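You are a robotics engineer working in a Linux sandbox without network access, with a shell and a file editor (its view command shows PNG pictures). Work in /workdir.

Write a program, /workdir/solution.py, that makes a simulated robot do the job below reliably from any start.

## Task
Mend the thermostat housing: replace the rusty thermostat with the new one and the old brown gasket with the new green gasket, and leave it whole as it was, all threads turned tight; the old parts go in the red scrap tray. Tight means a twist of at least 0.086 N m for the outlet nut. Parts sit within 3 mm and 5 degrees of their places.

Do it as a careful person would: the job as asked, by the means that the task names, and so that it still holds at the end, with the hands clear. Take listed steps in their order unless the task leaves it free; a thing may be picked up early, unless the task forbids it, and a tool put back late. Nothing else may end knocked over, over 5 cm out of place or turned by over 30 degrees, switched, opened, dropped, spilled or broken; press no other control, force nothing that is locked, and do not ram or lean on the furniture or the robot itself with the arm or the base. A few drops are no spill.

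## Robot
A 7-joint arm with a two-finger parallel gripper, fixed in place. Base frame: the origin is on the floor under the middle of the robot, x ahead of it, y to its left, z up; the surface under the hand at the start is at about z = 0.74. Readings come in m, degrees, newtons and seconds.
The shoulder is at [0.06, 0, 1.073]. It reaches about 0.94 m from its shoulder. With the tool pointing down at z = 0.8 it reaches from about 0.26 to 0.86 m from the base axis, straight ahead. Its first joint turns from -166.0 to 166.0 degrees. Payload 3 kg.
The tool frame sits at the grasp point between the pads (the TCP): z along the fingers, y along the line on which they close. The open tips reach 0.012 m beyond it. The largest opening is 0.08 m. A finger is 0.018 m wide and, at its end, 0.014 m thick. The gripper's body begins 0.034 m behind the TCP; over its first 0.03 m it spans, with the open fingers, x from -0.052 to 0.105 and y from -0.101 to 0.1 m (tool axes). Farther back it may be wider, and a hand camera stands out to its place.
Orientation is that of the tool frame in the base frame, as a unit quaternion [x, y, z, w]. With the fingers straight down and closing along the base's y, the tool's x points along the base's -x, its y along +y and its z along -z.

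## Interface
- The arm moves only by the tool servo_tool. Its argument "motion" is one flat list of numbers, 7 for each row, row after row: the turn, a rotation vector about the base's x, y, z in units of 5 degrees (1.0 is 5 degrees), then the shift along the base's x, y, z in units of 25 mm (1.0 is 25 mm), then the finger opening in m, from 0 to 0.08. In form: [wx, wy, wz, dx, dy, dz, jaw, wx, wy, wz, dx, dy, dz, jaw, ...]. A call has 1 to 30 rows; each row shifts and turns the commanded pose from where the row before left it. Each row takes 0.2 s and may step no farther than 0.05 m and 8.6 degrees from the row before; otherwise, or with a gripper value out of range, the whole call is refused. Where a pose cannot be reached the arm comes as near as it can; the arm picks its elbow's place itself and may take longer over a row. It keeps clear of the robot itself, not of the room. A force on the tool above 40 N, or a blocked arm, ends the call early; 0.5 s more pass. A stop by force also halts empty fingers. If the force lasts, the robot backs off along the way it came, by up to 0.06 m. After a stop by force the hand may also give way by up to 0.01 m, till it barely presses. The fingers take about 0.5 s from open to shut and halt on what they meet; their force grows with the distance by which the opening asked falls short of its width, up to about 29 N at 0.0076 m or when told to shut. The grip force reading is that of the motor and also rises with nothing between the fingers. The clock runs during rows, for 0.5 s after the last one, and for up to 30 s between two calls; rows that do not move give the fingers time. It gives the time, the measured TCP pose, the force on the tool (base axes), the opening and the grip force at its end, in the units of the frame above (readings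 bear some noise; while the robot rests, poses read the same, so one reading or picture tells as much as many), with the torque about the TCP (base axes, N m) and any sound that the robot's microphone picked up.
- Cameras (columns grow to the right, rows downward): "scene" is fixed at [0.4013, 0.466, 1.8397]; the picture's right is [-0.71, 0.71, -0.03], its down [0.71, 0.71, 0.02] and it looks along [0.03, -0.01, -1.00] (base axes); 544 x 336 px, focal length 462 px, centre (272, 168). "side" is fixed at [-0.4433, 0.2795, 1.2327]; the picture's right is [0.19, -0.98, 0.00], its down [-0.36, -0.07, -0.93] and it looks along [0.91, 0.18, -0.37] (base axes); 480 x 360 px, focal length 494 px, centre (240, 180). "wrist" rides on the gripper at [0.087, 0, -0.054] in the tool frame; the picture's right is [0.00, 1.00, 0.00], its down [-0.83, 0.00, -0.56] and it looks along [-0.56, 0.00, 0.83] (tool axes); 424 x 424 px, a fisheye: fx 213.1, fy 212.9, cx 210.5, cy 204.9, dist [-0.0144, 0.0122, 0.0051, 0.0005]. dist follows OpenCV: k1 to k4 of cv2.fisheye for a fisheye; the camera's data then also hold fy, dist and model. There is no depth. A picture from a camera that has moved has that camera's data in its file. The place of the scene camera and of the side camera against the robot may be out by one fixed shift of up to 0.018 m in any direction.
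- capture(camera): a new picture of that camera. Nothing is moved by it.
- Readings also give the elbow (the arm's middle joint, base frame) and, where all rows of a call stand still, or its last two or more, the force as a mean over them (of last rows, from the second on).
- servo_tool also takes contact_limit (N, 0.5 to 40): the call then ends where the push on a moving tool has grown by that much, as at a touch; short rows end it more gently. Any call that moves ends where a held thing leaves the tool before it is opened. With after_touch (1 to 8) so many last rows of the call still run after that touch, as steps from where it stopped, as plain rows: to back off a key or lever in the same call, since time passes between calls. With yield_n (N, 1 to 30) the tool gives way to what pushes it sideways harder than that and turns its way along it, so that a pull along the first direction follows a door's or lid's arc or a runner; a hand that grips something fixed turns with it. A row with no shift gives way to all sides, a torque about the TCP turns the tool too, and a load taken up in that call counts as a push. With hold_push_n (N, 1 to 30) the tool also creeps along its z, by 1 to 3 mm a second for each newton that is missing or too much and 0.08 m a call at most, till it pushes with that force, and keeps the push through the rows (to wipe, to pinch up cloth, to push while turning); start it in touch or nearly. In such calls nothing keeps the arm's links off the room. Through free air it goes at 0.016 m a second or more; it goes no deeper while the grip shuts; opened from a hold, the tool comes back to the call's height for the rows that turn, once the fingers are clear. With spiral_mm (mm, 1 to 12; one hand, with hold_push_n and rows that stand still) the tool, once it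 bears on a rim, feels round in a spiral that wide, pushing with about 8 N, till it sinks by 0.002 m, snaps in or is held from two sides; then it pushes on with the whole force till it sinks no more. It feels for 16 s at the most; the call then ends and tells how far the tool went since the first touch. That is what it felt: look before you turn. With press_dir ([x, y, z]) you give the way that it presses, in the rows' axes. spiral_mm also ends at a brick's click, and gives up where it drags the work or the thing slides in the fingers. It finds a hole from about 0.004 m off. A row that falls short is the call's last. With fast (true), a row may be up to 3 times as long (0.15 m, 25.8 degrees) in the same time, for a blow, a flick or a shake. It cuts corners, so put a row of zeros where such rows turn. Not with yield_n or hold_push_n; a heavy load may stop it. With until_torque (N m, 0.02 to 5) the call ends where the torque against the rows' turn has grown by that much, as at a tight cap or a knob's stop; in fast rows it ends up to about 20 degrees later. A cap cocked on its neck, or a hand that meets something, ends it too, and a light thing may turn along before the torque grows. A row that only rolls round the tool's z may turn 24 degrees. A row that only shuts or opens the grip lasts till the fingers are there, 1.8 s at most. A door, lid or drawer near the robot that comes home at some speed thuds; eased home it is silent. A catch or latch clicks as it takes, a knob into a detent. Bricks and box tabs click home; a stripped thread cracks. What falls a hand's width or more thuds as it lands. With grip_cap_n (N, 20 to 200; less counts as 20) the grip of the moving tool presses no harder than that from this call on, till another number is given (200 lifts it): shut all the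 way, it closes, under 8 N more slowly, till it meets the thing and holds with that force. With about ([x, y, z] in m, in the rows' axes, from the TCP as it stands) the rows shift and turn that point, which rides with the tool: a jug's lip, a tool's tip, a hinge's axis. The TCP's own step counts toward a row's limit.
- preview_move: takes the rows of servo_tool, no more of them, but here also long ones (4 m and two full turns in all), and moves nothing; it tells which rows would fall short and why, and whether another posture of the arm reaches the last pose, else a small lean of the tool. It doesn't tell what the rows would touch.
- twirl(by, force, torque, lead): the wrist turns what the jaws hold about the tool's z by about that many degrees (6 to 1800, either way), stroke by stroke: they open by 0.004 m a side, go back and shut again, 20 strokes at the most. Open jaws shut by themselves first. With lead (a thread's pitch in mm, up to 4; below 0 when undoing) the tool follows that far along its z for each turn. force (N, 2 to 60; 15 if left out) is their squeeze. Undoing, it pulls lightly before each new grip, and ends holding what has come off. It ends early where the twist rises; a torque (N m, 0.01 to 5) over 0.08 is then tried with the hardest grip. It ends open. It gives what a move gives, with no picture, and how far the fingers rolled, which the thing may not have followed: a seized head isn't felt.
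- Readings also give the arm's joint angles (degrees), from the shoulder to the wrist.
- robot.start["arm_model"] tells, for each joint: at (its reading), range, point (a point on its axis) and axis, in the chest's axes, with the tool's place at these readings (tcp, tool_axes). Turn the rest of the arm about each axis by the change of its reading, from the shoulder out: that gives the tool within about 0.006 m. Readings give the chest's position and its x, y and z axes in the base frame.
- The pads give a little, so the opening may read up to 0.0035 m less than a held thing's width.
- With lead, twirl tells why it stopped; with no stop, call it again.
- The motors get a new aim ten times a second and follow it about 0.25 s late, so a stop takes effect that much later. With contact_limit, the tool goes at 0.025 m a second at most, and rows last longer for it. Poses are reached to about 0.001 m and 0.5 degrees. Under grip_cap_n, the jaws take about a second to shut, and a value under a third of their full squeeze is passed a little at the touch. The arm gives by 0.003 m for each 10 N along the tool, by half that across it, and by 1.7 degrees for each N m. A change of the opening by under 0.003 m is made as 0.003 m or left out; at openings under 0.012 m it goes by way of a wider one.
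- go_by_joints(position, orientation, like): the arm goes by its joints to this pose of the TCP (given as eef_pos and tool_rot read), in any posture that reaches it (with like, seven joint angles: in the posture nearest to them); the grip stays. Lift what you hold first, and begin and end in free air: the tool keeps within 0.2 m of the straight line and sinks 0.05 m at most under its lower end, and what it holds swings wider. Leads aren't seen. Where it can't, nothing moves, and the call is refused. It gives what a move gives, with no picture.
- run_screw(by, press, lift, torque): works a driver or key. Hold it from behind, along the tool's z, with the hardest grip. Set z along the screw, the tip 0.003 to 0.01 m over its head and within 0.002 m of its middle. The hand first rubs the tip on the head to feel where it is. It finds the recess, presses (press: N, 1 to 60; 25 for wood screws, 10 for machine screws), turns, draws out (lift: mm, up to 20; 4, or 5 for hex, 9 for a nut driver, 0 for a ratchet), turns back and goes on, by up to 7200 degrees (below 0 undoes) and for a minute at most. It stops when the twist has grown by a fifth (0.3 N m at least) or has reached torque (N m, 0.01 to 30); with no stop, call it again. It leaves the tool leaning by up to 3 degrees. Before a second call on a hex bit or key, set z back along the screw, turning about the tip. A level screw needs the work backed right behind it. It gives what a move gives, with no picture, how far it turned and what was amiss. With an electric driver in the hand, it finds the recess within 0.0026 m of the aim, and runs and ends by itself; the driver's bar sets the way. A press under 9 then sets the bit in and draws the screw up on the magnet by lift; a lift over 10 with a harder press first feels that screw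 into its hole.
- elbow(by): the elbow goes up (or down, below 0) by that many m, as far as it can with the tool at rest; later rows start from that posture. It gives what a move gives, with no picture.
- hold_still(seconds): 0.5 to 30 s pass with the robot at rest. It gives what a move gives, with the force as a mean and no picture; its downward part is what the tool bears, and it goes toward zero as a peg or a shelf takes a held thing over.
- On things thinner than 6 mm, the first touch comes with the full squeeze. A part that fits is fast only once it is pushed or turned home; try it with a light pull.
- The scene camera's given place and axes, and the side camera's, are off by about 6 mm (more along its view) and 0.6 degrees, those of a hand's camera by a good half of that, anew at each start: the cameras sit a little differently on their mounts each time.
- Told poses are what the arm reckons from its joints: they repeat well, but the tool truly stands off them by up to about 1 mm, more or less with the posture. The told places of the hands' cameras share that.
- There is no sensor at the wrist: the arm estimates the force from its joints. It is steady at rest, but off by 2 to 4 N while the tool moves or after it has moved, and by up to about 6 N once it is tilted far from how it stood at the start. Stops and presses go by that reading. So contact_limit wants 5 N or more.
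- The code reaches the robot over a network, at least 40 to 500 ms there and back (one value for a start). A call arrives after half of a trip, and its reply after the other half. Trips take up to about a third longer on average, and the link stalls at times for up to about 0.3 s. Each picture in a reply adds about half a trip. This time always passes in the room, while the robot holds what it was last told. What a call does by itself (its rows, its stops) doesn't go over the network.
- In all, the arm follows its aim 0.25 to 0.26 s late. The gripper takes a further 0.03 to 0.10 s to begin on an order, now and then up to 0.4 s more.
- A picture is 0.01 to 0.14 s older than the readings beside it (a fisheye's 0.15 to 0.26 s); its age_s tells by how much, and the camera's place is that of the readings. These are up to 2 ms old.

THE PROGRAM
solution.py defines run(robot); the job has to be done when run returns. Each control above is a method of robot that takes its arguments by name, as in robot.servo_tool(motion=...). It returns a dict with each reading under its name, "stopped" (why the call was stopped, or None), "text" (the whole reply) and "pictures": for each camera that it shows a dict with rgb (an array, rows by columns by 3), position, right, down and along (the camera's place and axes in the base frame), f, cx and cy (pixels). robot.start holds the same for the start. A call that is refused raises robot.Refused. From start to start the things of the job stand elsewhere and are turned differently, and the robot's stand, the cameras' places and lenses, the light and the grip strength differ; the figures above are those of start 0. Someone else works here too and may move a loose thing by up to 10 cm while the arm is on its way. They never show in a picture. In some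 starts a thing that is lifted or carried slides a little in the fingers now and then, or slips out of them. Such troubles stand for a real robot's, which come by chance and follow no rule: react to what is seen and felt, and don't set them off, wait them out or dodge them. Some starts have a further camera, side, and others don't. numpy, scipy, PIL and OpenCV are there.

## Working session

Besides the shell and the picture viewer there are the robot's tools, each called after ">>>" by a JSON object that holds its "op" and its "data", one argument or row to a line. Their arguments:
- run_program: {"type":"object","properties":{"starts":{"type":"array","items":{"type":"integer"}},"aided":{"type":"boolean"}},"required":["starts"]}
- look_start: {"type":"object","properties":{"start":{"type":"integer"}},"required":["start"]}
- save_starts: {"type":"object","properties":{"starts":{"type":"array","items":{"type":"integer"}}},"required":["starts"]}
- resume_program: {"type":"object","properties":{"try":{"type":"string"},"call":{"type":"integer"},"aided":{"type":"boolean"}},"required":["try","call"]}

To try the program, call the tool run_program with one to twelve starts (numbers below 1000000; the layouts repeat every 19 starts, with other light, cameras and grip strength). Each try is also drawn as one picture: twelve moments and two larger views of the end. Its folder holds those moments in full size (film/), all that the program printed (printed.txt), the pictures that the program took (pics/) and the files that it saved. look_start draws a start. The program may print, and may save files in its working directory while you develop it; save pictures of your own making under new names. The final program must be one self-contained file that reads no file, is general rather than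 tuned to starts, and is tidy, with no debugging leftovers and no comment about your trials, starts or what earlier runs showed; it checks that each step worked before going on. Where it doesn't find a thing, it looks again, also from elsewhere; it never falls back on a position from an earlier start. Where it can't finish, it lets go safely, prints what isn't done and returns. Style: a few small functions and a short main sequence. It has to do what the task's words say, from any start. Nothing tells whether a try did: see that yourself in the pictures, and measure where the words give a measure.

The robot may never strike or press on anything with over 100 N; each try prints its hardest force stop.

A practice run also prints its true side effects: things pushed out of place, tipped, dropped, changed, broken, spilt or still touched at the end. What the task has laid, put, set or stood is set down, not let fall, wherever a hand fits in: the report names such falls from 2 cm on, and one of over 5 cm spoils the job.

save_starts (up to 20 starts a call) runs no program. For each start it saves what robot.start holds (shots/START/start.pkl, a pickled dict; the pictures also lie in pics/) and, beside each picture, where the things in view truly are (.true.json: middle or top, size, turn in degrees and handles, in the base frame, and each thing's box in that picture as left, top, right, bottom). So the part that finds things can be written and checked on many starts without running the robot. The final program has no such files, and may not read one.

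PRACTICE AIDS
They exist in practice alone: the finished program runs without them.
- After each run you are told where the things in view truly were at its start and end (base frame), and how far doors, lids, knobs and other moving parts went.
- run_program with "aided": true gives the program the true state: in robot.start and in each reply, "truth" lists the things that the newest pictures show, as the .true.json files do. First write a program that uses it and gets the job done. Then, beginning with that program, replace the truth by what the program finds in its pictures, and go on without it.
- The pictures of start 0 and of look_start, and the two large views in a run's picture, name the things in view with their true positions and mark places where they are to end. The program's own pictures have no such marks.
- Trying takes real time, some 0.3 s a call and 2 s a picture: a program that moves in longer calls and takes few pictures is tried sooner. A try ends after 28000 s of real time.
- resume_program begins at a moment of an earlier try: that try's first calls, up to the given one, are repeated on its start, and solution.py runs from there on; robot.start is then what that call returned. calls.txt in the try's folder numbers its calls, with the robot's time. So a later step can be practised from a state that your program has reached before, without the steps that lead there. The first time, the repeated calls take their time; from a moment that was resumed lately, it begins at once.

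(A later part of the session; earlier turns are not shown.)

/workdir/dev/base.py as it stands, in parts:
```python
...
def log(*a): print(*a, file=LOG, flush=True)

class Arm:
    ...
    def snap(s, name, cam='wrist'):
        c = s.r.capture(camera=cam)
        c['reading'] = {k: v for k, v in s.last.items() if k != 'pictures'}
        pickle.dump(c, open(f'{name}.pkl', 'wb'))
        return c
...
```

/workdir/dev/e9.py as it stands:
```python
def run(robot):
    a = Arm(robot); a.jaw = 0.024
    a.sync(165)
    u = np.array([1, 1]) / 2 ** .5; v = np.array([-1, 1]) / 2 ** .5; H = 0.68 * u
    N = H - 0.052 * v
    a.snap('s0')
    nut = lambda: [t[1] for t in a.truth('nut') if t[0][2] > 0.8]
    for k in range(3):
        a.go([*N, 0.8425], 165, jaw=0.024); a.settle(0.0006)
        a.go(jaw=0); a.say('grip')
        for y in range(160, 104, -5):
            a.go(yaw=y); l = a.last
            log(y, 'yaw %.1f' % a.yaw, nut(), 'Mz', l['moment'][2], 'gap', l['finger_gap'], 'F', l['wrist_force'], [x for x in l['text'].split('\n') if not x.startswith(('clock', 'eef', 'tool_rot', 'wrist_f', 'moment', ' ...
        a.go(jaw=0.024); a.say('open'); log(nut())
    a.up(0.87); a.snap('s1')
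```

View /workdir/tmp/m.png

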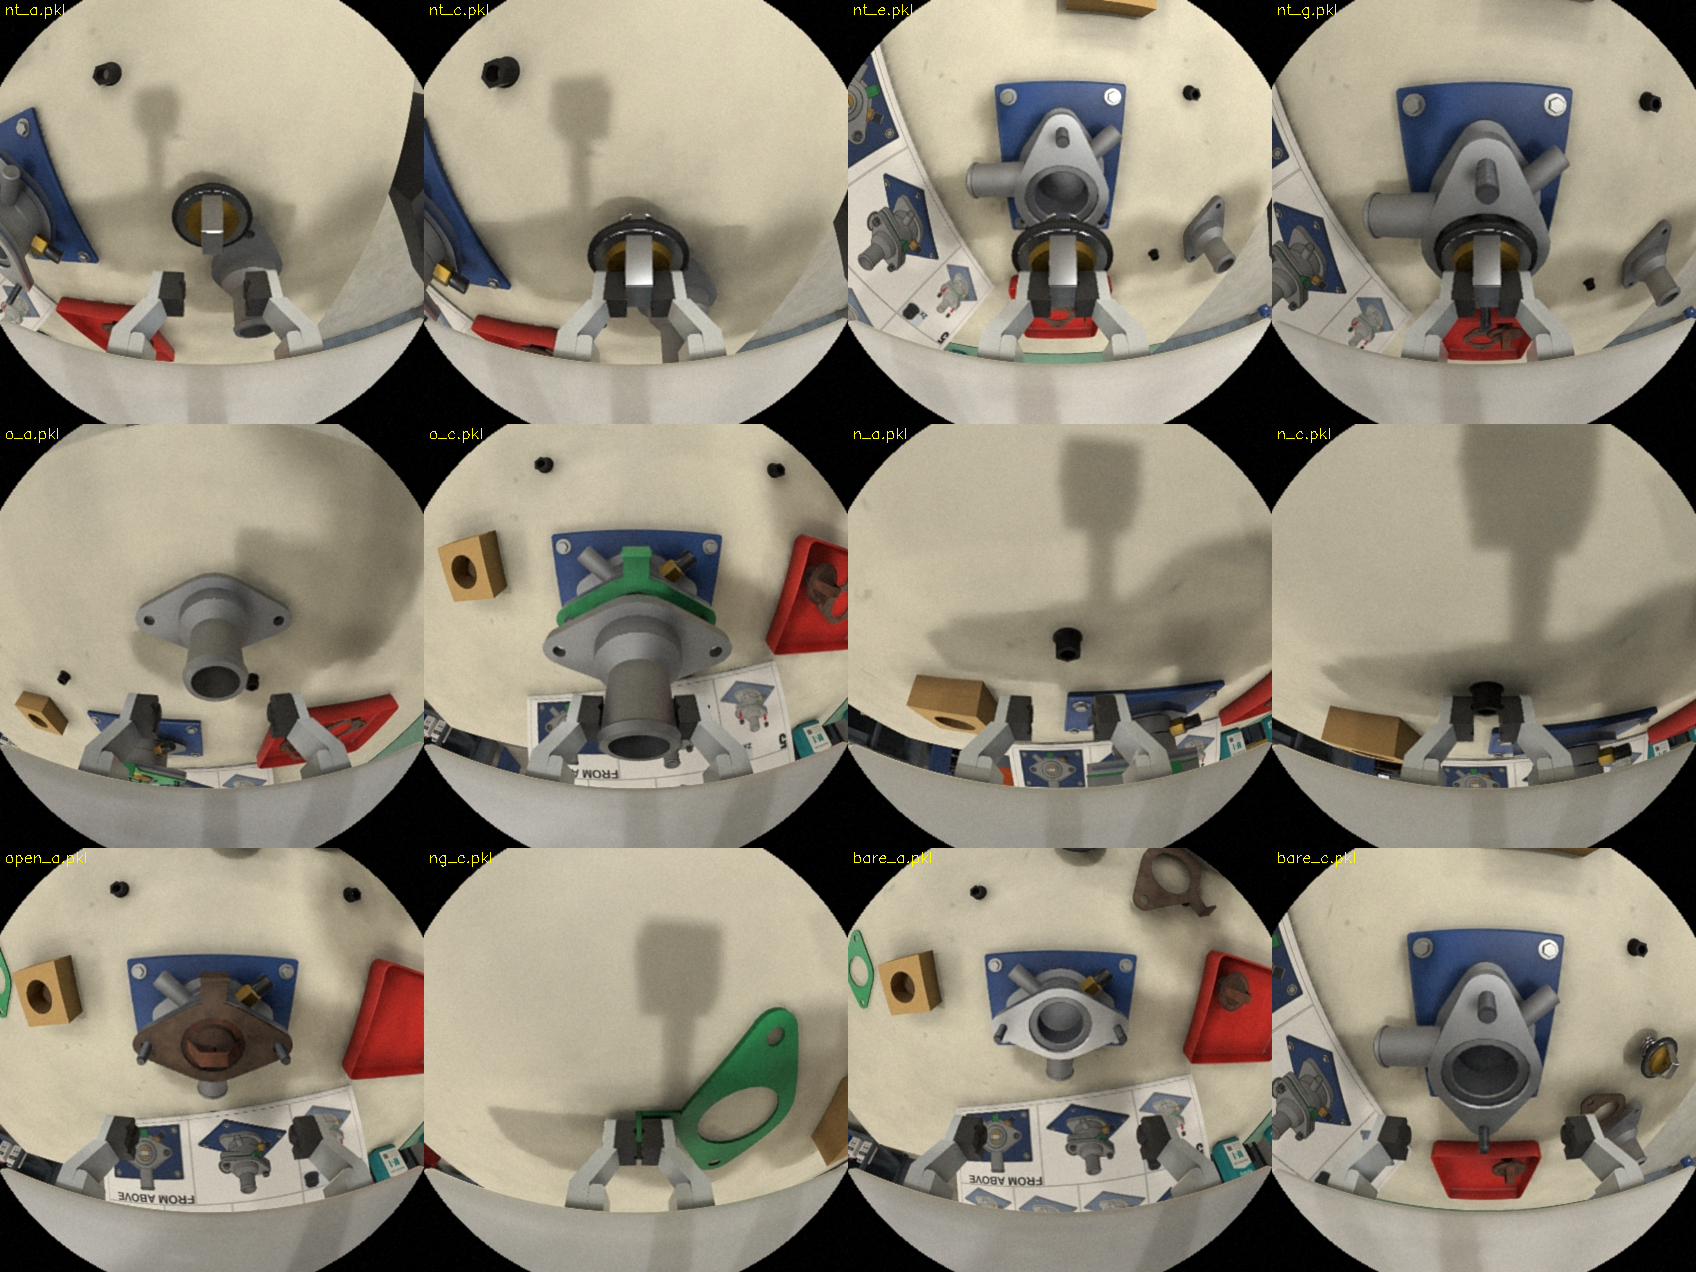

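```bash
mkdir -p /workdir/src; cd /workdir; cat > src/a_geom.py <<'E'
import cv2
import numpy as np
from scipy import ndimage
from scipy.spatial import ConvexHull
from scipy.spatial.transform import Rotation as Rot

MM = 0.001
UP = np.array([0.0, 0.0, 1.0])


# ---------------------------------------------------------------- geometry

def frame(xyz=(0, 0, 0), yaw=0.0, pitch=0.0, spin=0.0):
    """A pose (4 x 4): turned by yaw about z, by pitch about the new y and by spin about the new z."""
    pose = np.eye(4)
    pose[:3, :3] = Rot.from_euler('ZYZ', [yaw, pitch, spin], degrees=True).as_matrix()
    pose[:3, 3] = xyz
    return pose


def nudged(pose, by):
    """The pose shifted by by[:3] and turned about its own origin by by[3:] (degrees), in outer axes."""
    out = pose.copy()
    out[:3, :3] = cv2.Rodrigues(np.radians(by[3:6]))[0] @ pose[:3, :3]
    out[:3, 3] += by[:3]
    return out


def inverse(pose):
    return np.linalg.inv(pose)


def apply(pose, points):
    return np.asarray(points) @ pose[:3, :3].T + pose[:3, 3]


def unit(vectors):
    return vectors / np.maximum(np.linalg.norm(vectors, axis=-1, keepdims=True), 1e-12)


def bearing(vector):
    return np.degrees(np.arctan2(vector[1], vector[0]))


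def heading(degrees):
    return np.array([np.cos(np.radians(degrees)), np.sin(np.radians(degrees)), 0.0])


def wrap(angle, period=360.0):
    return (angle + period / 2) % period - period / 2


def tilt(pose):
    return np.degrees(np.arccos(np.clip(pose[2, 2], -1, 1)))


def lathe(*profile, at=(0, 0), sides=32):
    """Points on circles, each given as (radius, height) in mm."""
    turn = np.arange(sides) * 2 * np.pi / sides
    return MM * np.vstack([np.c_[at[0] + r * np.cos(turn), at[1] + r * np.sin(turn), np.full(sides, z)]
                           for r, z in profile])


def box(xs, ys, zs):
    return MM * np.array([(x, y, z) for x in xs for y in ys for z in zs], float)


class Solid:
    """A convex body, given by points that span it."""

    def __init__(self, *points):
        self.points = np.vstack(points)
        flat = np.linalg.matrix_rank(self.points - self.points[0], tol=1e-7) < 3
        self.planes = None if flat else np.unique(ConvexHull(self.points).equations.round(7), axis=0)

    def distance(self, points):
        """How far outside the body each point lies (a lower bound near its corners)."""
        return (points @ self.planes[:, :3].T + self.planes[:, 3]).max(axis=1)

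    def covers(self, eye, points, upto):
        """Whether the body meets the ray from the eye through each point before `upto` of the way there."""
        if self.planes is None:
            return np.zeros(len(points), bool)
        start = self.planes[:, :3] @ eye + self.planes[:, 3] + 0.05 * MM
        slope = (points - eye) @ self.planes[:, :3].T
        where = -start / np.where(np.abs(slope) < 1e-12, 1e-12, slope)
        enter = np.where(slope < 0, where, 0).max(axis=1)
        leave = np.where(slope >= 0, where, np.inf).min(axis=1)
        return (enter < leave) & (enter < upto)

    def rim(self, eye, spacing):
        """Points round the body's outline as seen from the eye, and a step outward from each."""
        middle = self.points.mean(axis=0)
        look = unit(middle - eye)
        across = unit(np.cross(look, np.eye(3)[np.abs(look).argmin()]))
        rays = self.points - eye
        flat = np.c_[rays @ across, rays @ np.cross(look, across)] / np.maximum(rays @ look, 1e-4)[:, None]
        corners = self.points[cv2.convexHull(flat.astype(np.float32), returnPoints=False)[:, 0]]
        sides = np.roll(corners, -1, axis=0) - corners
        sights = unit(corners - eye)
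        ends = np.r_[0, np.cumsum(np.linalg.norm(np.roll(sights, -1, axis=0) - sights, axis=1))]
        count = max(int(ends[-1] / spacing), 8)
        marks = (np.arange(count) + 0.5) * ends[-1] / count
        side = np.searchsorted(ends, marks) - 1
        points = corners[side] + sides[side] * ((marks - ends[side]) / np.diff(ends)[side])[:, None]
        return points, unit(sides[side])
E
cat > src/b_vision.py <<'E'


# ---------------------------------------------------------------- pictures

class View:
    """A picture with its camera. Colours are held as shares of the table's colour."""

    def __init__(self, picture, mount=np.zeros(6)):
        self.rgb = picture['rgb'].astype(np.float32)
        self.told = np.eye(4)
        self.told[:3, :3] = Rot.from_matrix(np.c_[picture['right'], picture['down'], picture['along']]).as_matrix()
        self.told[:3, 3] = picture['position']
        self.focal = np.array([picture['f'], picture.get('fy', picture['f'])])
        self.centre = np.array([picture['cx'], picture['cy']])
        self.dist = picture.get('dist') if picture.get('model') == 'fisheye' else None
        self.pose = self.mounted(mount)
        self.colour = self.rgb / table_colour(self.rgb)

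    def mounted(self, mount):
        return self.told @ nudged(np.eye(4), mount)

    def pixels(self, points):
        """Where points given in the camera's frame show in the picture."""
        if self.dist is None:
            return self.centre + self.focal * points[:, :2] / np.maximum(points[:, 2:], 1e-6)
        radius = np.maximum(np.hypot(points[:, 0], points[:, 1]), 1e-12)
        angle = np.minimum(np.arctan2(radius, points[:, 2]), 1.6)
        bent = angle * np.polyval([*self.dist[::-1], 1.0], angle ** 2)
        return self.centre + self.focal * points[:, :2] * (bent / radius)[:, None]

    def project(self, points):
        return self.pixels(apply(inverse(self.pose), points))

    def on_level(self, pixels, height):
        """The points at that height which show at these pixels."""
        flat = (np.asarray(pixels, float) - self.centre) / self.focal
        if self.dist is not None:
            flat = cv2.fisheye.undistortPoints(flat[None], np.eye(3), np.asarray(self.dist, float))[0]
        rays = np.c_[flat, np.ones(len(flat))] @ self.pose[:3, :3].T
        return self.pose[:3, 3] + rays * ((height - self.pose[2, 3]) / np.minimum(rays[:, 2:], -1e-3))

    def shows(self, pixels):
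        """Whether pixels lie in the picture, inside the lens's circle and clear of the hand's body."""
        size = np.array(self.rgb.shape[1::-1])
        inside = ((pixels > 3) & (pixels < size - 4)).all(axis=-1)
        if self.dist is None:
            return inside
        across, down = np.moveaxis(pixels - self.centre, -1, 0)
        return inside & (np.hypot(across, down) < 218) & (down < 146 - across ** 2 / 900)

    def sample(self, pixels):
        spots = pixels.reshape(-1, 2).T[::-1]
        layers = [ndimage.map_coordinates(self.colour[..., i], spots, order=1, mode='nearest') for i in range(3)]
        return np.stack(layers, axis=-1).reshape(*pixels.shape[:-1], 3)


def table_colour(rgb):
    """The colour of the lit table: the commonest warm tint in the picture."""
    pixels = cv2.blur(rgb, (5, 5))[::3, ::3].reshape(-1, 3) + 1
    tint = np.log(pixels[:, [0, 2]] / pixels[:, 1:2])
    warm = (pixels.sum(axis=1) > 180) & (np.abs(tint[:, 0]) < 0.2) & (np.abs(tint[:, 1] + 0.22) < 0.25)
    if warm.sum() < 100:
        return np.maximum(np.percentile(pixels, 75, axis=0), 1)
    middle = np.median(tint[warm], axis=0)
    for _ in range(4):
        near = warm & (np.linalg.norm(tint - middle, axis=1) <= np.percentile(np.linalg.norm(tint[warm] - middle, axis=1), 50))
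        middle = np.median(tint[near], axis=0)
    return np.percentile(pixels[near], 70, axis=0)


class Outline:
    """Solids whose common outline shows as a step in `shade`, a mix of red, green and blue that is higher inside."""

    def __init__(self, shade, *solids):
        self.shade, self.solids = np.array(shade, float), solids


def edge_points(view, shape, to_camera, screens=()):
    """Points on the visible outlines of a shape: in its frame, in the picture, their outward normals and shades."""
    eye = inverse(to_camera)[:3, 3]
    points, ways, shades = [], [], []
    for outline in shape:
        for solid in outline.solids:
            rim, way = solid.rim(eye, 2.5 / view.focal[0])
            keep = np.ones(len(rim), bool)
            for other in shape:
                for body in other.solids:
                    if body is not solid:
                        keep &= ~body.covers(eye, rim, np.inf if other is outline else 0.985)
            points.append(rim[keep])
            ways.append(way[keep])
            shades.append(np.tile(outline.shade, (keep.sum(), 1)))
    points, ways, shades = np.vstack(points), np.vstack(ways), np.vstack(shades)
    seen = apply(to_camera, points)
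    pixels = view.pixels(seen)
    way = unit(view.pixels(apply(to_camera, points + 1e-5 * ways)) - pixels)
    keep = view.shows(pixels)
    for body, pose in screens:
        local = inverse(pose) @ view.pose
        keep &= ~body.covers(local[:3, 3], apply(local, seen), 1.0)
    return points[keep], pixels[keep], np.c_[way[:, 1], -way[:, 0]][keep], shades[keep]


def find_edges(view, pixels, normals, shades, reach):
    """How far outward of each pixel the step in shade lies, and how strong it is."""
    offsets = np.arange(-reach - 3, reach + 3.1, 0.5)
    line = (view.sample(pixels[:, None] + offsets[:, None] * normals[:, None]) * shades[:, None]).sum(axis=2)
    slope = -ndimage.gaussian_filter1d(line, 1.6, axis=1, order=1)[:, 5:-5] * 7
    offsets = offsets[5:-5]
    peak = np.zeros(slope.shape, bool)
    peak[:, 1:-1] = (slope[:, 1:-1] >= slope[:, :-2]) & (slope[:, 1:-1] > slope[:, 2:])
    best = np.where(peak, slope * np.exp(-0.5 * (offsets / reach) ** 2), -9).argmax(axis=1).clip(1, len(offsets) - 2)
    rows = np.arange(len(best))
    left, top, right = slope[rows, best - 1], slope[rows, best], slope[rows, best + 1]
    fine = (0.25 * (left - right) / np.minimum(left - 2 * top + right, -1e-9)).clip(-0.25, 0.25)
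    return offsets[best] + fine, np.where(peak[rows, best], top, 0).clip(0, 1)


def fit_edges(sights, spread, reaches=(8, 5, 3, 2, 2)):
    """Find the numbers that lay shapes on their edges in pictures.

    A sight is (view, shape, function from the numbers to the shape's pose in the camera, screens).
    `spread` tells how far from zero each number is likely to be. Returns the numbers and the share of
    outline points that lie on an edge, for each sight.
    """
    spread = np.asarray(spread, float)
    free = np.flatnonzero(spread)
    numbers, shares = np.zeros(len(spread)), []
    for reach in reaches:
        marks = []
        for view, shape, place, screens in sights:
            points, pixels, normals, shades = edge_points(view, shape, place(numbers), screens)
            offset, strength = find_edges(view, pixels, normals, shades, reach)
            marks.append((points, pixels + offset[:, None] * normals, normals, strength))

        def misses(trial):
            return np.concatenate([((view.pixels(apply(place(trial), points)) - found) * normals).sum(axis=1)
                                   for (view, _, place, _), (points, found, normals, _) in zip(sights, marks)])

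        trust = ((np.concatenate([mark[3] for mark in marks]) - 0.1) / 0.25).clip(0, 1)
        miss = misses(numbers)
        slopes = np.stack([(misses(numbers + 1e-3 * spread * (np.arange(len(spread)) == i)) - miss) / 1e-3
                           for i in free], axis=1)
        step = np.zeros(len(free))
        for width in np.geomspace(reach, reach / 4, 5):
            weight = trust / (1 + ((miss + slopes @ step) / width) ** 2) ** 2 / max(reach / 2, 1) ** 2
            step = -np.linalg.solve(slopes.T @ (slopes * weight[:, None]) + np.eye(len(free)),
                                    slopes.T @ (weight * miss) + numbers[free] / spread[free])
        numbers[free] += step * spread[free]
        good = (np.abs(miss + slopes @ step) < 1.0) & (trust > 0.2)
        shares = [part.mean() if len(part) > 7 else 0.0
                  for part in np.split(good, np.cumsum([len(mark[0]) for mark in marks])[:-1])]
    return numbers, shares
E
cat > dev/vt.py <<'E'
import pickle, glob, os, sys
for f in ('a_geom','b_vision','c_shapes'):
    if os.path.exists(f'/workdir/src/{f}.py'): exec(open(f'/workdir/src/{f}.py').read())
np.set_printoptions(precision=2, suppress=True, linewidth=170)
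def load(f, mount=np.zeros(6)):
    c=pickle.load(open(f,'rb')); v=View(list(c['pictures'].values())[0], mount); v.c=c
    if 'reading' in c:
        v.tool=np.eye(4); v.tool[:3,:3]=Rot.from_quat(c['reading']['tool_rot']).as_matrix(); v.tool[:3,3]=c['reading']['eef_pos']; v.gap=c['reading']['finger_gap']
    v.truth=c.get('truth',[]); v.name=f
    return v
def truth(v,name): return [t for t in v.truth if t['name']==name]
def true_housing(v):
    t=truth(v,'thermostat rest')[0]; ang=t['yaw']+90; u=heading(ang); w=heading(ang+90)
    c=np.array(t['centre'])+0.04*u+0.19*w
    return frame(round(c@u,2)*u+round(c@w,2)*w+0.74*UP, ang)
def draw(v, items, scale=3, crop=None, edges=0):
    im=cv2.resize(v.rgb.astype(np.uint8)[...,::-1],None,fx=scale,fy=scale,interpolation=cv2.INTER_CUBIC)
    allp=[]
    for it in items:
        shape,pose=it[:2]
        p,px,n,sh=edge_points(v,shape,inverse(v.pose)@pose,it[2] if len(it)>2 else ())
        allp.append(px)
        for q in px: cv2.circle(im,tuple((((q+0.5)*scale-0.5)*16).astype(int)),16,(0,0,255),-1,cv2.LINE_AA,4)
        if edges:
            o,s=find_edges(v,px,n,sh,edges)
            for q,ss in zip(px+o[:,None]*n,s):
                if ss>0.15: cv2.circle(im,tuple((((q+0.5)*scale-0.5)*16).astype(int)),12,(0,255,0),-1,cv2.LINE_AA,4)
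    if crop is not None:
        if np.isscalar(crop):
            a=np.vstack(allp); c=(a.min(0)+a.max(0))/2 if len(a) else np.array([212,212]); c=np.clip(c,crop/2,np.array(v.rgb.shape[1::-1])-crop/2); crop=[int(c[0]-crop/2),int(c[1]-crop/2)]+[int(c[0]-crop/2)+crop,int(c[1]-crop/2)+crop]
        im=im[int(crop[1]*scale):int(crop[3]*scale),int(crop[0]*scale):int(crop[2]*scale)]
    return np.ascontiguousarray(im)
def tile(ims,cols,out='/workdir/tmp/m.png'):
    h=max(i.shape[0] for i in ims); w=max(i.shape[1] for i in ims)
    ims=[cv2.copyMakeBorder(i,0,h-i.shape[0],0,w-i.shape[1],0) for i in ims]
    while len(ims)%cols: ims.append(ims[0]*0)
    cv2.imwrite(out,np.vstack([np.hstack(ims[i:i+cols]) for i in range(0,len(ims),cols)]))
def ortho(v,pose,half,res,grid=10):
    xs=np.arange(-half[0],half[0],res); ys=np.arange(-half[1],half[1],res)
    X,Y=np.meshgrid(xs,ys[::-1]); px=v.project(apply(pose,MM*np.c_[X.ravel(),Y.ravel(),0*X.ravel()])).reshape(*X.shape,2).astype(np.float32)
    im=cv2.remap(v.rgb.astype(np.uint8)[...,::-1].copy(),px[...,0],px[...,1],cv2.INTER_CUBIC)
    if grid:
        for x in np.arange(-(half[0]//grid)*grid,half[0],grid):
            for y in np.arange(-(half[1]//grid)*grid,half[1],grid):
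                cv2.circle(im,(int(round((x+half[0])/res)),int(round((half[1]-y)/res))-1),2 if x==0 or y==0 else 1,(0,0,255),-1)
    return im
E
cat > tmp/t1.py <<'E'
exec(open('/workdir/dev/vt.py').read())
ims=[]
for f in ('cal0','cal1','cal2','cal3'):
    v=load(f'runs/011_start4/{f}.pkl'); H=true_housing(v)
    ims.append(ortho(v,H@frame((0,0,0.008),90),(90,70),0.25))
    print((inverse(v.tool)@v.told)[:3].round(4).tolist(), table_colour(v.rgb))
tile(ims,2)
E
python tmp/t1.py
```

```text
[[-0.0017, -0.827, -0.5621, 0.0873], [1.0, -0.0014, -0.0009, -0.0007], [-0.0001, -0.5621, 0.827, -0.0532]] [176.4  176.   157.28]
[[-0.0014, -0.8277, -0.5612, 0.0865], [1.0, -0.0017, 0.0001, -0.0008], [-0.001, -0.5612, 0.8277, -0.0531]] [181.24 180.72 161.  ]
[[-0.0015, -0.8264, -0.5631, 0.0868], [1.0, -0.0016, -0.0004, -0.0009], [-0.0005, -0.5631, 0.8264, -0.0531]] [197.25 196.84 175.6 ]
[[0.0008, -0.8268, -0.5625, 0.0872], [1.0, 0.0005, 0.0006, -0.0009], [-0.0002, -0.5625, 0.8268, -0.0534]] [176.88 176.32 157.36]
```

View /workdir/tmp/m.png

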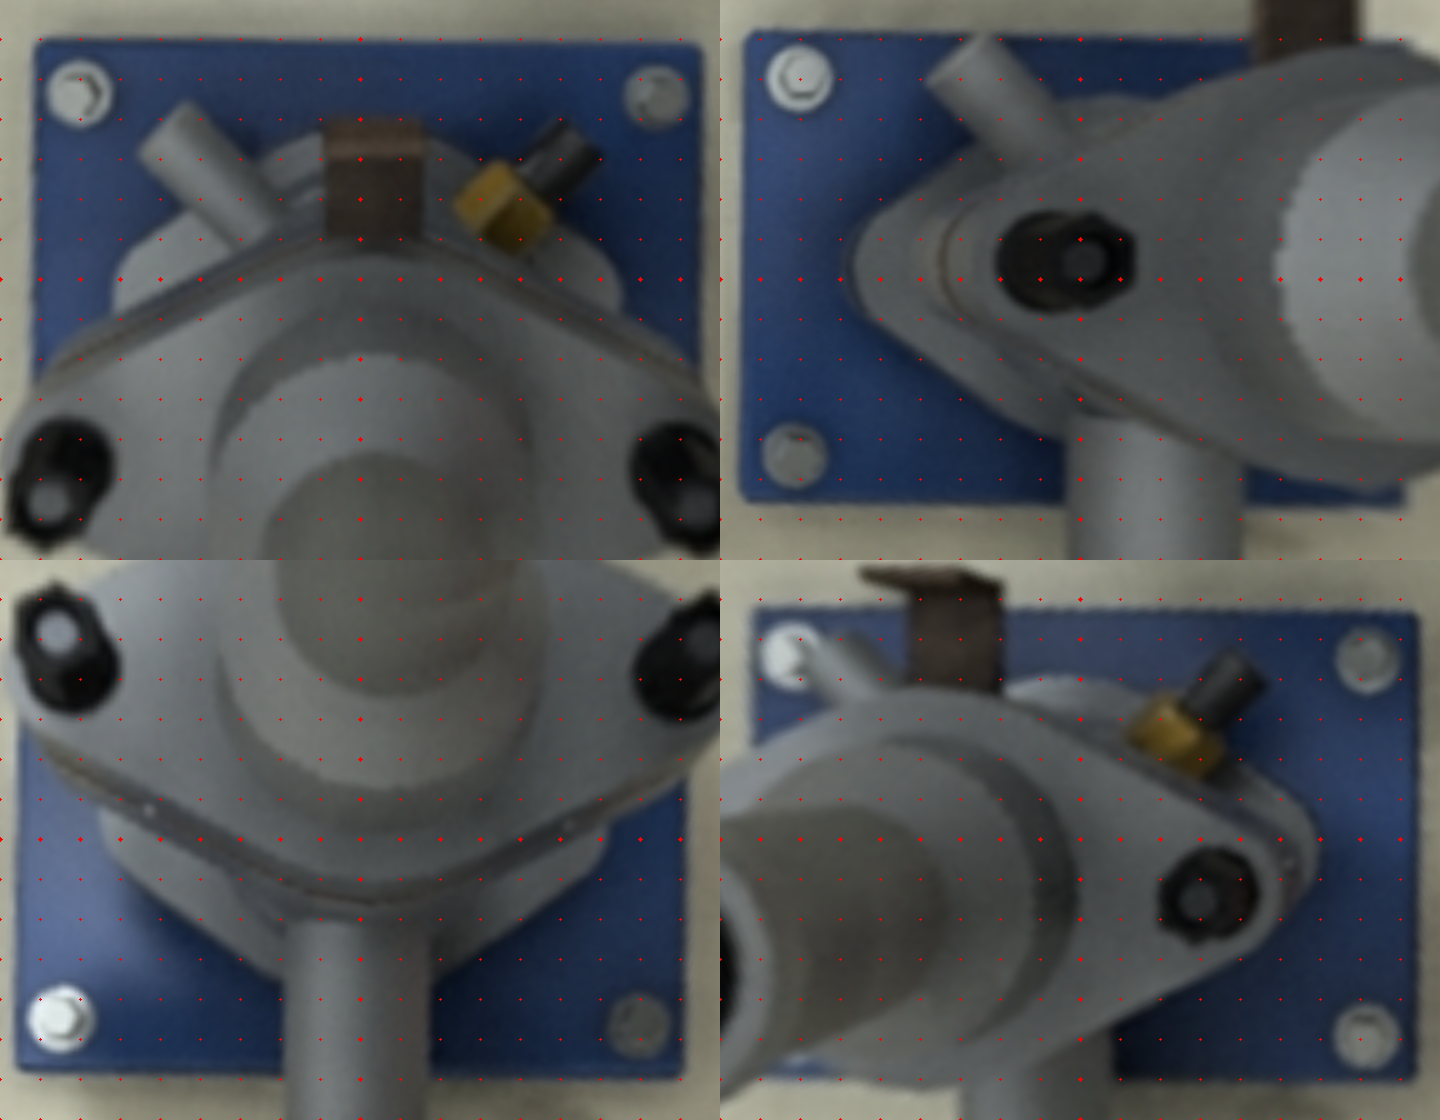

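```bash
cd /workdir; cat >> dev/vt.py <<'E'
from scipy.spatial import cKDTree
def shape_ba(items, P, sig, reaches=(8,5,3,2,2), verbose=True):
    """items: list of (view, fn(P)->(shape, to_camera, screens), keys it depends on). P dict of floats; sig dict of prior sigmas for free keys."""
    keys=list(sig); P0=dict(P); idx={k:i for i,k in enumerate(keys)}
    for reach in reaches:
        A=np.diag([1/sig[k]**2 for k in keys]); b=np.array([(P[k]-P0[k])/sig[k]**2 for k in keys]); tot=[]; Js=[]
        for v,fn,ks in items:
            shape,T,scr=fn(P)
            p,px,n,sh=edge_points(v,shape,T,scr)
            if len(px)<3: continue
            o,s=find_edges(v,px,n,sh,reach); found=px+o[:,None]*n
            J=np.zeros((len(px),len(keys)))
            for k in ks:
                if k not in idx: continue
                h=min(0.02*sig[k],0.05); Q=dict(P); Q[k]+=h
                s2,T2,scr2=fn(Q); _,px2,n2,_=edge_points(v,s2,T2,scr2)
                if len(px2)==len(px): d=((px2-px)*n).sum(1)
                else:
                    dd,j=cKDTree(px2).query(px); d=((px2[j]-px)*unit(n+n2[j])).sum(1)*(dd<1.5)
                J[:,idx[k]]=np.where(np.abs(d)<0.5,d,0)/h
            Js.append(J); tot.append(np.c_[-o,((s-0.1)/0.25).clip(0,1)])
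        J=np.vstack(Js); r,tr=np.vstack(tot).T; step=np.zeros(len(keys))
        for w in np.geomspace(reach,reach/4,5):
            wt=tr/(1+((r+J@step)/w)**2)**2
            step=-np.linalg.solve(J.T@(J*wt[:,None])+A,J.T@(wt*r)+b)
        for k in keys: P[k]+=step[idx[k]]
        e=r+J@step
        if verbose: print('reach',reach,'n',len(r),'good',((np.abs(e)<1)&(tr>0.2)).mean().round(2),'mad',np.median(np.abs(e[tr>0.2])).round(3))
    return P
E
cat > tmp/t2.py <<'E'
exec(open('/workdir/dev/vt.py').read())
import functools, json
BLUE=(-2,0,2); DARK=(-0.6,-0.6,-0.6)
def rhomb(z0,z1,r=36,e=12,at=52): return Solid(lathe((r,z0),(r,z1)),lathe((e,z0),(e,z1),at=(0,at)),lathe((e,z0),(e,z1),at=(0,-at)))
body=[rhomb(6,14),Solid(lathe((32,14),(32,60))),rhomb(60,83),Solid(lathe((26,83),(26,98),(17,110))),Solid(lathe((17,100),(17,140))),Solid(lathe((17,134),(19,140),(19,146.5))),
      Solid(box((0,80),(-17,17),(20,54))),Solid(box((-58,-30),(-9,9),(70,88)))]
G=dict(px=59,py=84,pz=6,bx=47,by=72,br=8,bz=7.5,hz=12,hr=5.5,nw=8.5,nwz=2,nh=7.5,nz=12,bore=14,borez=147,fx=9,fy0=1.5,fy1=8.5,fz0=-8,fz1=10)
HK=['px','py','pz','bx','by','br','bz','hz','hr','nw','nwz','nh','nz','bore','borez']; FK=['fx','fy1','fz0','fz1']
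@functools.lru_cache(200)
def hshape(*a):
    g=dict(zip(HK,a))
    plate=Outline(BLUE,Solid(box((-g['px'],g['px']),(-g['py'],g['py']),(0,g['pz']))))
    bolts=[Outline((2,0,-2),Solid(lathe((g['br'],g['pz']),(g['br'],g['bz']),(g['hr'],g['hz']),at=(i*g['bx'],j*g['by'])))) for i in(1,-1) for j in (1,-1)]
    nuts=[Outline(DARK,Solid(lathe((g['nw'],83),(g['nw'],83+g['nwz']),at=(0,j*52))),Solid(lathe((g['nh'],83),(g['nh'],83+g['nz']),at=(0,j*52),sides=6))) for j in (1,-1)]
    bore=Outline(DARK,Solid(lathe((g['bore'],g['borez']))))
    return [plate,*bolts,*nuts,bore]
def fshape(g,gap):
    h=gap*500
    return [Outline(DARK,*[Solid(box((-g['fx'],g['fx']),(s*(h+g['fy0']),s*(h+g['fy1'])),(g['fz0'],g['fz1']))) for s in (1,-1)])]
CAM=np.eye(4); CAM[:3,:3]=Rot.from_matrix([[-0.0008,-0.8271,-0.5621],[1,-0.0009,-0.0003],[-0.0003,-0.5621,0.8271]]).as_matrix(); CAM[:3,3]=0.0869,-0.0008,-0.0533
P=dict(G); sig={k:2 for k in HK}; items=[]; views={}
starts=[1,2,3,4,5,6,7,8,9,10,11,13]
def mount(P,s): return np.array([P[f'{s}m{i}'] for i in range(6)])*[MM,MM,MM,1,1,1]
for s in starts:
    for i in range(6): P[f'{s}m{i}']=0; sig[f'{s}m{i}']=3 if i<3 else 0.35
    for f in ('cal0','cal1','cal2','cal3','over0'):
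        v=load(f'runs/011_start{s}/{f}.pkl'); H=true_housing(v); views[s,f]=v; v.H=H
        def fn(P,v=v,s=s,H=H):
            v.pose=v.mounted(mount(P,s))
            return hshape(*[P[k] for k in HK]), inverse(v.pose)@H, [(b,H) for b in body]
        items.append((v,fn,HK+[f'{s}m{i}' for i in range(6)]))
P=shape_ba(items,P,sig,reaches=(10,6,3,2))
print({k:round(P[k],2) for k in HK})
for s in starts: print(s,mount(P,s)*[1000,1000,1000,1,1,1])
pickle.dump(P,open('tmp/P1.pkl','wb'))
ims=[]
for f in ('cal0','cal1','cal2','cal3'):
    v=views[4,f]; v.pose=v.mounted(mount(P,4)); ims.append(draw(v,[(hshape(*[P[k] for k in HK]),v.H,[(b,v.H) for b in body])],3.5,220,edges=2))
tile(ims,2)
E
time python tmp/t2.py
```

```text
reach 10 n 12840 good 0.75 mad 0.497
reach 6 n 12588 good 0.82 mad 0.414
reach 3 n 12742 good 0.84 mad 0.393
reach 2 n 12754 good 0.84 mad 0.384
{'px': np.float64(59.17), 'py': np.float64(83.95), 'pz': np.float64(6.76), 'bx': np.float64(46.81), 'by': np.float64(71.76), 'br': np.float64(8.04), 'bz': np.float64(7.55), 'hz': np.float64(12.55), 'hr': np.float64(6.05), 'nw': np.float64(8.23), 'nwz': np.float64(2.8), 'nh': np.float64(7.37), 'nz': np.float64(11.45), 'bore': np.float64(13.19), 'borez': np.float64(146.91)}
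1 [ 1.43 -0.15  0.83  0.51  0.65 -0.15]
2 [ 2.85  0.04 -0.57 -0.45  0.23 -0.1 ]
3 [ 1.38  1.3  -5.98  0.35  0.51 -0.39]
4 [-2.75 -0.8  -0.62 -0.02  0.31 -0.45]
5 [ 1.97  1.24 -5.96 -0.12  0.53 -0.27]
6 [2.07 4.53 2.49 0.52 0.29 0.35]
7 [0.4  2.6  1.98 0.24 0.32 0.17]
8 [ 0.15  4.89 -5.31  0.27 -0.05 -0.08]
9 [ 2.06  0.22  5.94 -0.19  0.4   0.13]
10 [ 3.29  3.16  0.18 -0.16 -0.36  0.29]
11 [ 3.88  4.26 -1.73  0.63 -0.23 -0.16]
13 [ 0.01  2.2   5.84  0.63 -0.2   0.01]
real	0m34.726s
user	0m34.583s
sys	0m0.468s
```

View /workdir/tmp/m.png

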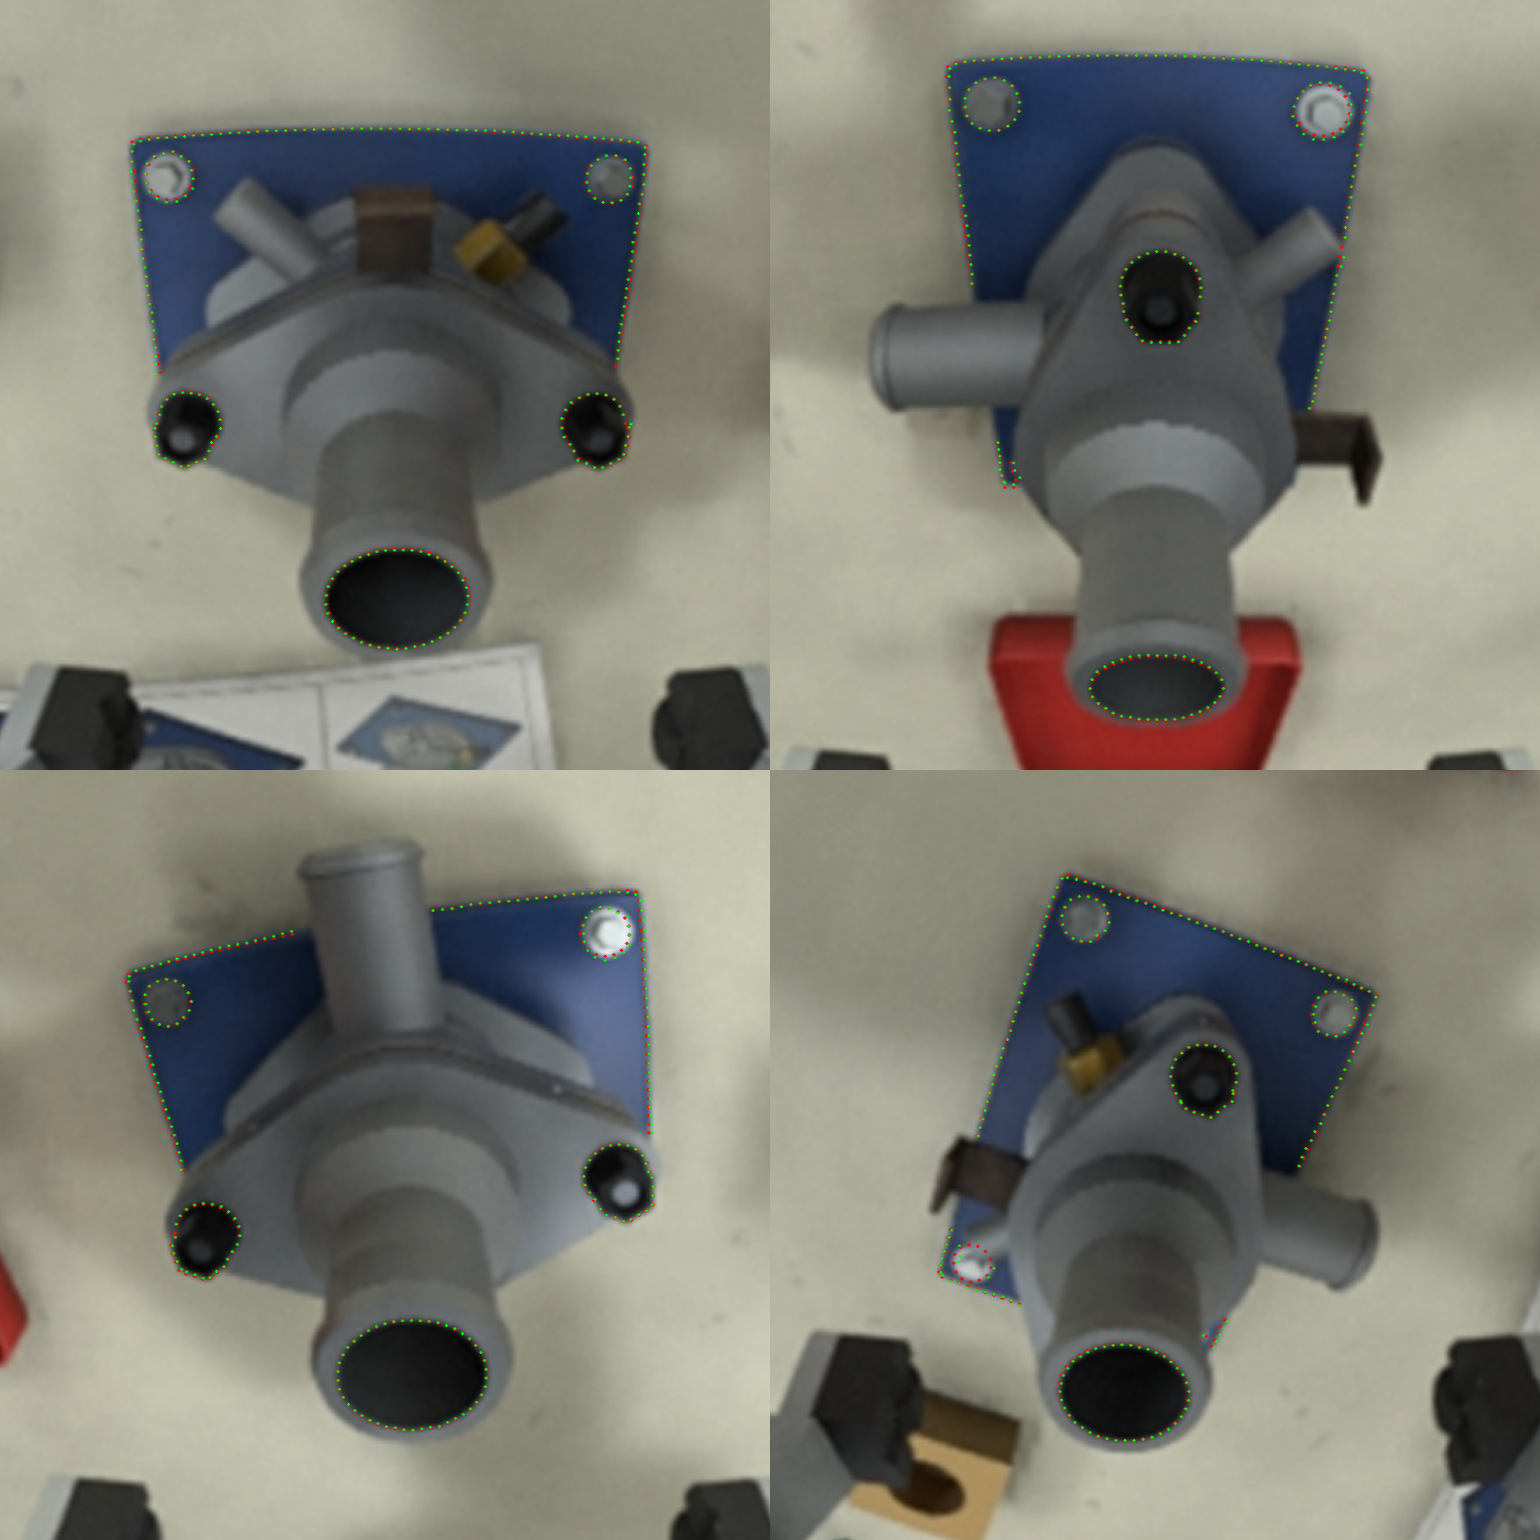

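```bash
cd /workdir; sed -n '1,/^CAM=/p' tmp/t2.py > tmp/h.py; cat > tmp/t3.py <<'E'
exec(open('/workdir/tmp/h.py').read())
P=pickle.load(open('tmp/P1.pkl','rb')); sig={k:1 for k in HK}; items=[]; views={}
starts=[1,2,3,4,5,6,7,8,9,10,11,13]
def mount(P,s): return np.array([P[f'{s}m{i}'] for i in range(6)])*[MM,MM,MM,1,1,1]
for k,sg in (('cx',1),('cy',1),('f',1),('k1',0.5)): P[k]=0; sig[k]=sg
for s in starts:
    for i in range(6): sig[f'{s}m{i}']=3 if i<3 else 0.35
    P[f'{s}f']=0; sig[f'{s}f']=1
    for f in ('cal0','cal1','cal2','cal3','over0'):
        v=load(f'runs/011_start{s}/{f}.pkl'); H=true_housing(v); views[s,f]=v; v.H=H; v.c0=v.centre.copy(); v.f0=v.focal.copy(); v.d0=v.dist.copy()
        for i in range(6): P[f'{s}{f}{i}']=0; sig[f'{s}{f}{i}']=0.2 if i<3 else 0.03
        def fn(P,v=v,s=s,H=H,f=f):
            v.centre=v.c0+[P['cx'],P['cy']]; v.focal=v.f0+P['f']+P[f'{s}f']; v.dist=v.d0+[P['k1']/100,0,0,0]
            v.pose=nudged(v.mounted(mount(P,s)),mount(lambda:0,0) if 0 else np.array([P[f'{s}{f}{i}'] for i in range(6)])*[MM,MM,MM,1,1,1])
            return hshape(*[P[k] for k in HK]), inverse(v.pose)@H, [(b,H) for b in body]
        # intrinsics change the view in place, so restore after each probe
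        items.append((v,fn,HK+[f'{s}m{i}' for i in range(6)]+[f'{s}{f}{i}' for i in range(6)]+['cx','cy','f','k1',f'{s}f']))
P=shape_ba(items,P,sig,reaches=(2,2))
print({k:round(float(P[k]),2) for k in HK+['cx','cy','f','k1']})
for s in starts: print(s,mount(P,s)*[1000,1000,1000,1,1,1],round(P[f'{s}f'],2),*[np.array([P[f'{s}{f}{i}'] for i in range(3)]) for f in ('cal0','cal1','cal2','cal3')])
pickle.dump(P,open('tmp/P2.pkl','wb'))
E
time python tmp/t3.py
```

```text
reach 2 n 12759 good 0.9 mad 0.282
reach 2 n 12766 good 0.9 mad 0.284
{'px': 59.26, 'py': 83.99, 'pz': 6.97, 'bx': 46.91, 'by': 71.84, 'br': 8.03, 'bz': 7.7, 'hz': 12.51, 'hr': 5.97, 'nw': 8.26, 'nwz': 2.32, 'nh': 7.36, 'nz': 11.62, 'bore': 13.2, 'borez': 147.05, 'cx': 0.12, 'cy': -0.19, 'f': -0.69, 'k1': 0.18}
1 [ 1.48 -0.65  2.11  0.52  0.73 -0.11] -0.77 [-0.63  0.4  -0.28] [0.16 0.17 0.23] [-0.11  0.26 -0.11] [ 0.18 -0.33  0.11]
2 [ 2.87 -0.06  0.13 -0.45  0.27 -0.11] -0.45 [0.1  0.04 0.12] [ 0.    0.03 -0.05] [ 0.16  0.06 -0.05] [-0.01 -0.02 -0.04]
3 [ 1.26  1.2  -5.44  0.36  0.58 -0.39] -0.08 [-0.09 -0.17 -0.28] [0.05 0.   0.13] [ 0.02 -0.06 -0.02] [ 0.28 -0.11  0.13]
4 [-2.74 -0.98 -0.67 -0.04  0.34 -0.47] 0.2 [-0.11  0.07 -0.06] [0.01 0.04 0.16] [-0.12  0.02  0.03] [-0.11 -0.02 -0.08]
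5 [ 2.32  1.22 -5.87 -0.09  0.44 -0.13] 0.07 [-0.08  0.39  0.07] [0.13 0.25 0.1 ] [-0.04  0.58 -0.11] [-0.01  0.38 -0.07]
6 [1.95 4.26 2.64 0.5  0.3  0.38] 0.36 [-0.53 -0.35 -0.36] [-0.16 -0.04  0.08] [-0.73  0.05  0.19] [0.12 0.14 0.1 ]
7 [0.62 2.17 2.67 0.1  0.28 0.28] -0.52 [-0.51 -0.04 -0.27] [ 0.11 -0.04 -0.01] [-0.22  0.02  0.04] [ 0.12 -0.51  0.16]
8 [-0.11  5.06 -4.59  0.35  0.06 -0.15] -0.02 [-0.06 -0.1  -0.07] [-0.09 -0.19 -0.11] [-0.15 -0.11  0.  ] [ 0.07 -0.23  0.06]
9 [ 2.15  0.08  5.92 -0.14  0.44  0.14] 0.65 [-0.22  0.17 -0.1 ] [0.14 0.12 0.14] [ 0.   -0.12 -0.04] [ 0.12 -0.21  0.07]
10 [ 3.21  2.86  0.01 -0.2  -0.29  0.14] 0.41 [-0.24 -0.06 -0.08] [-0.28 -0.16  0.05] [-0.22 -0.08  0.05] [-0.18 -0.3   0.04]
11 [ 3.92  4.55 -0.81  0.74 -0.23 -0.13] -0.33 [0.25 0.06 0.07] [ 0.13 -0.   -0.04] [ 0.13  0.01 -0.08] [0.05 0.19 0.  ]
13 [ 0.2   1.99  5.8   0.59 -0.23  0.01] -0.22 [-0.21  0.11 -0.13] [-0.13  0.26  0.3 ] [-0.17  0.09  0.07] [-0.33  0.11 -0.08]
real	0m26.447s
user	0m26.822s
sys	0m0.512s
```

```bash
cd /workdir; cat > tmp/t4.py <<'E'
exec(open('/workdir/tmp/h.py').read())
P=pickle.load(open('tmp/P1.pkl','rb'))
starts=[1,2,3,4,5,6,7,8,9,10,11,13]
def mount(P,s): return np.array([P[f'{s}m{i}'] for i in range(6)])*[MM,MM,MM,1,1,1]
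P.update(ox=0,oy=0,fy0=1.0)
def pads(P,gap):
    h=gap*500
    return [Outline(DARK,*[Solid(box((P['ox']-P['fx'],P['ox']+P['fx']),(P['oy']+s*(h+P['fy0']),P['oy']+s*(h+P['fy1'])),(P['fz0'],P['fz1']))) for s in (1,-1)])]
items=[]; vs=[]
for s in starts:
    for f in glob.glob(f'runs/011_start{s}/*[01]_a.pkl'):
        v=load(f,mount(P,s)); v.s=s; vs.append(v)
        items.append((v,lambda P,v=v:(pads(P,v.gap),inverse(CAM@nudged(np.eye(4),mount(P,v.s))),()),FK+['oy','fy0']))
print(len(items),sorted({round(v.gap,3) for v in vs}))
P=shape_ba(items,P,dict(fx=2,fy0=2,fy1=2,fz0=2,fz1=2,oy=1),reaches=(8,4,2,2))
print({k:round(float(P[k]),2) for k in FK+['oy','fy0','ox']})
ims=[]
for s in starts:
    o=[]
    for v in vs:
        if v.s!=s: continue
        T=inverse(CAM@nudged(np.eye(4),mount(P,s)))
        x,sh=fit_edges([(v,pads(P,v.gap),lambda x:nudged(T,x),())],[0.002,0.002,0,0,0,0],(3,2,2))
        o.append(x[:2]*1000)
    print(s,*o)
for v in vs[::4][:8]:
    ims.append(draw(v,[(pads(P,v.gap),v.told@inverse(CAM))],5,[135,255,290,325],edges=2))
tile(ims,2)
E
time python tmp/t4.py
```

```text
35 [0.015, 0.016, 0.017, 0.029, 0.03]
reach 8 n 3738 good 0.7 mad 0.592
reach 4 n 3516 good 0.77 mad 0.529
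reach 2 n 3516 good 0.78 mad 0.516
reach 2 n 3516 good 0.77 mad 0.516
{'fx': 10.07, 'fy1': 8.73, 'fz0': -4.53, 'fz1': 8.33, 'oy': 0.06, 'fy0': 0.04, 'ox': 0.0}
1 [0.1  0.59] [0.05 0.63] [0.08 0.62]
2 [-0.08  0.53] [-0.13  0.55]
3 [ 0.   -0.13] [ 0.03 -0.12]
4 [-0.06 -0.15] [-0.   -0.19] [-0.08 -0.14] [-0.01 -0.19]
5 [-0.12 -0.03] [-0.13 -0.02]
6 [0.05 0.06] [0.04 0.04]
7 [-0.24  0.31] [-0.23  0.34] [-0.22  0.34] [-0.22  0.34]
8 [0.27 0.26] [0.13 0.33] [0.25 0.25] [0.11 0.33]
9 [ 0.27 -0.01] [ 0.2  -0.01]
10 [ 0.19 -0.33] [ 0.2  -0.33]
11 [-0.02  0.04] [-0.01  0.09] [-0.01  0.05] [-0.04  0.08]
13 [-0.15 -0.06] [-0.17 -0.09] [-0.11 -0.06] [-0.2  -0.08]
real	0m2.471s
user	0m2.510s
sys	0m0.135s
```

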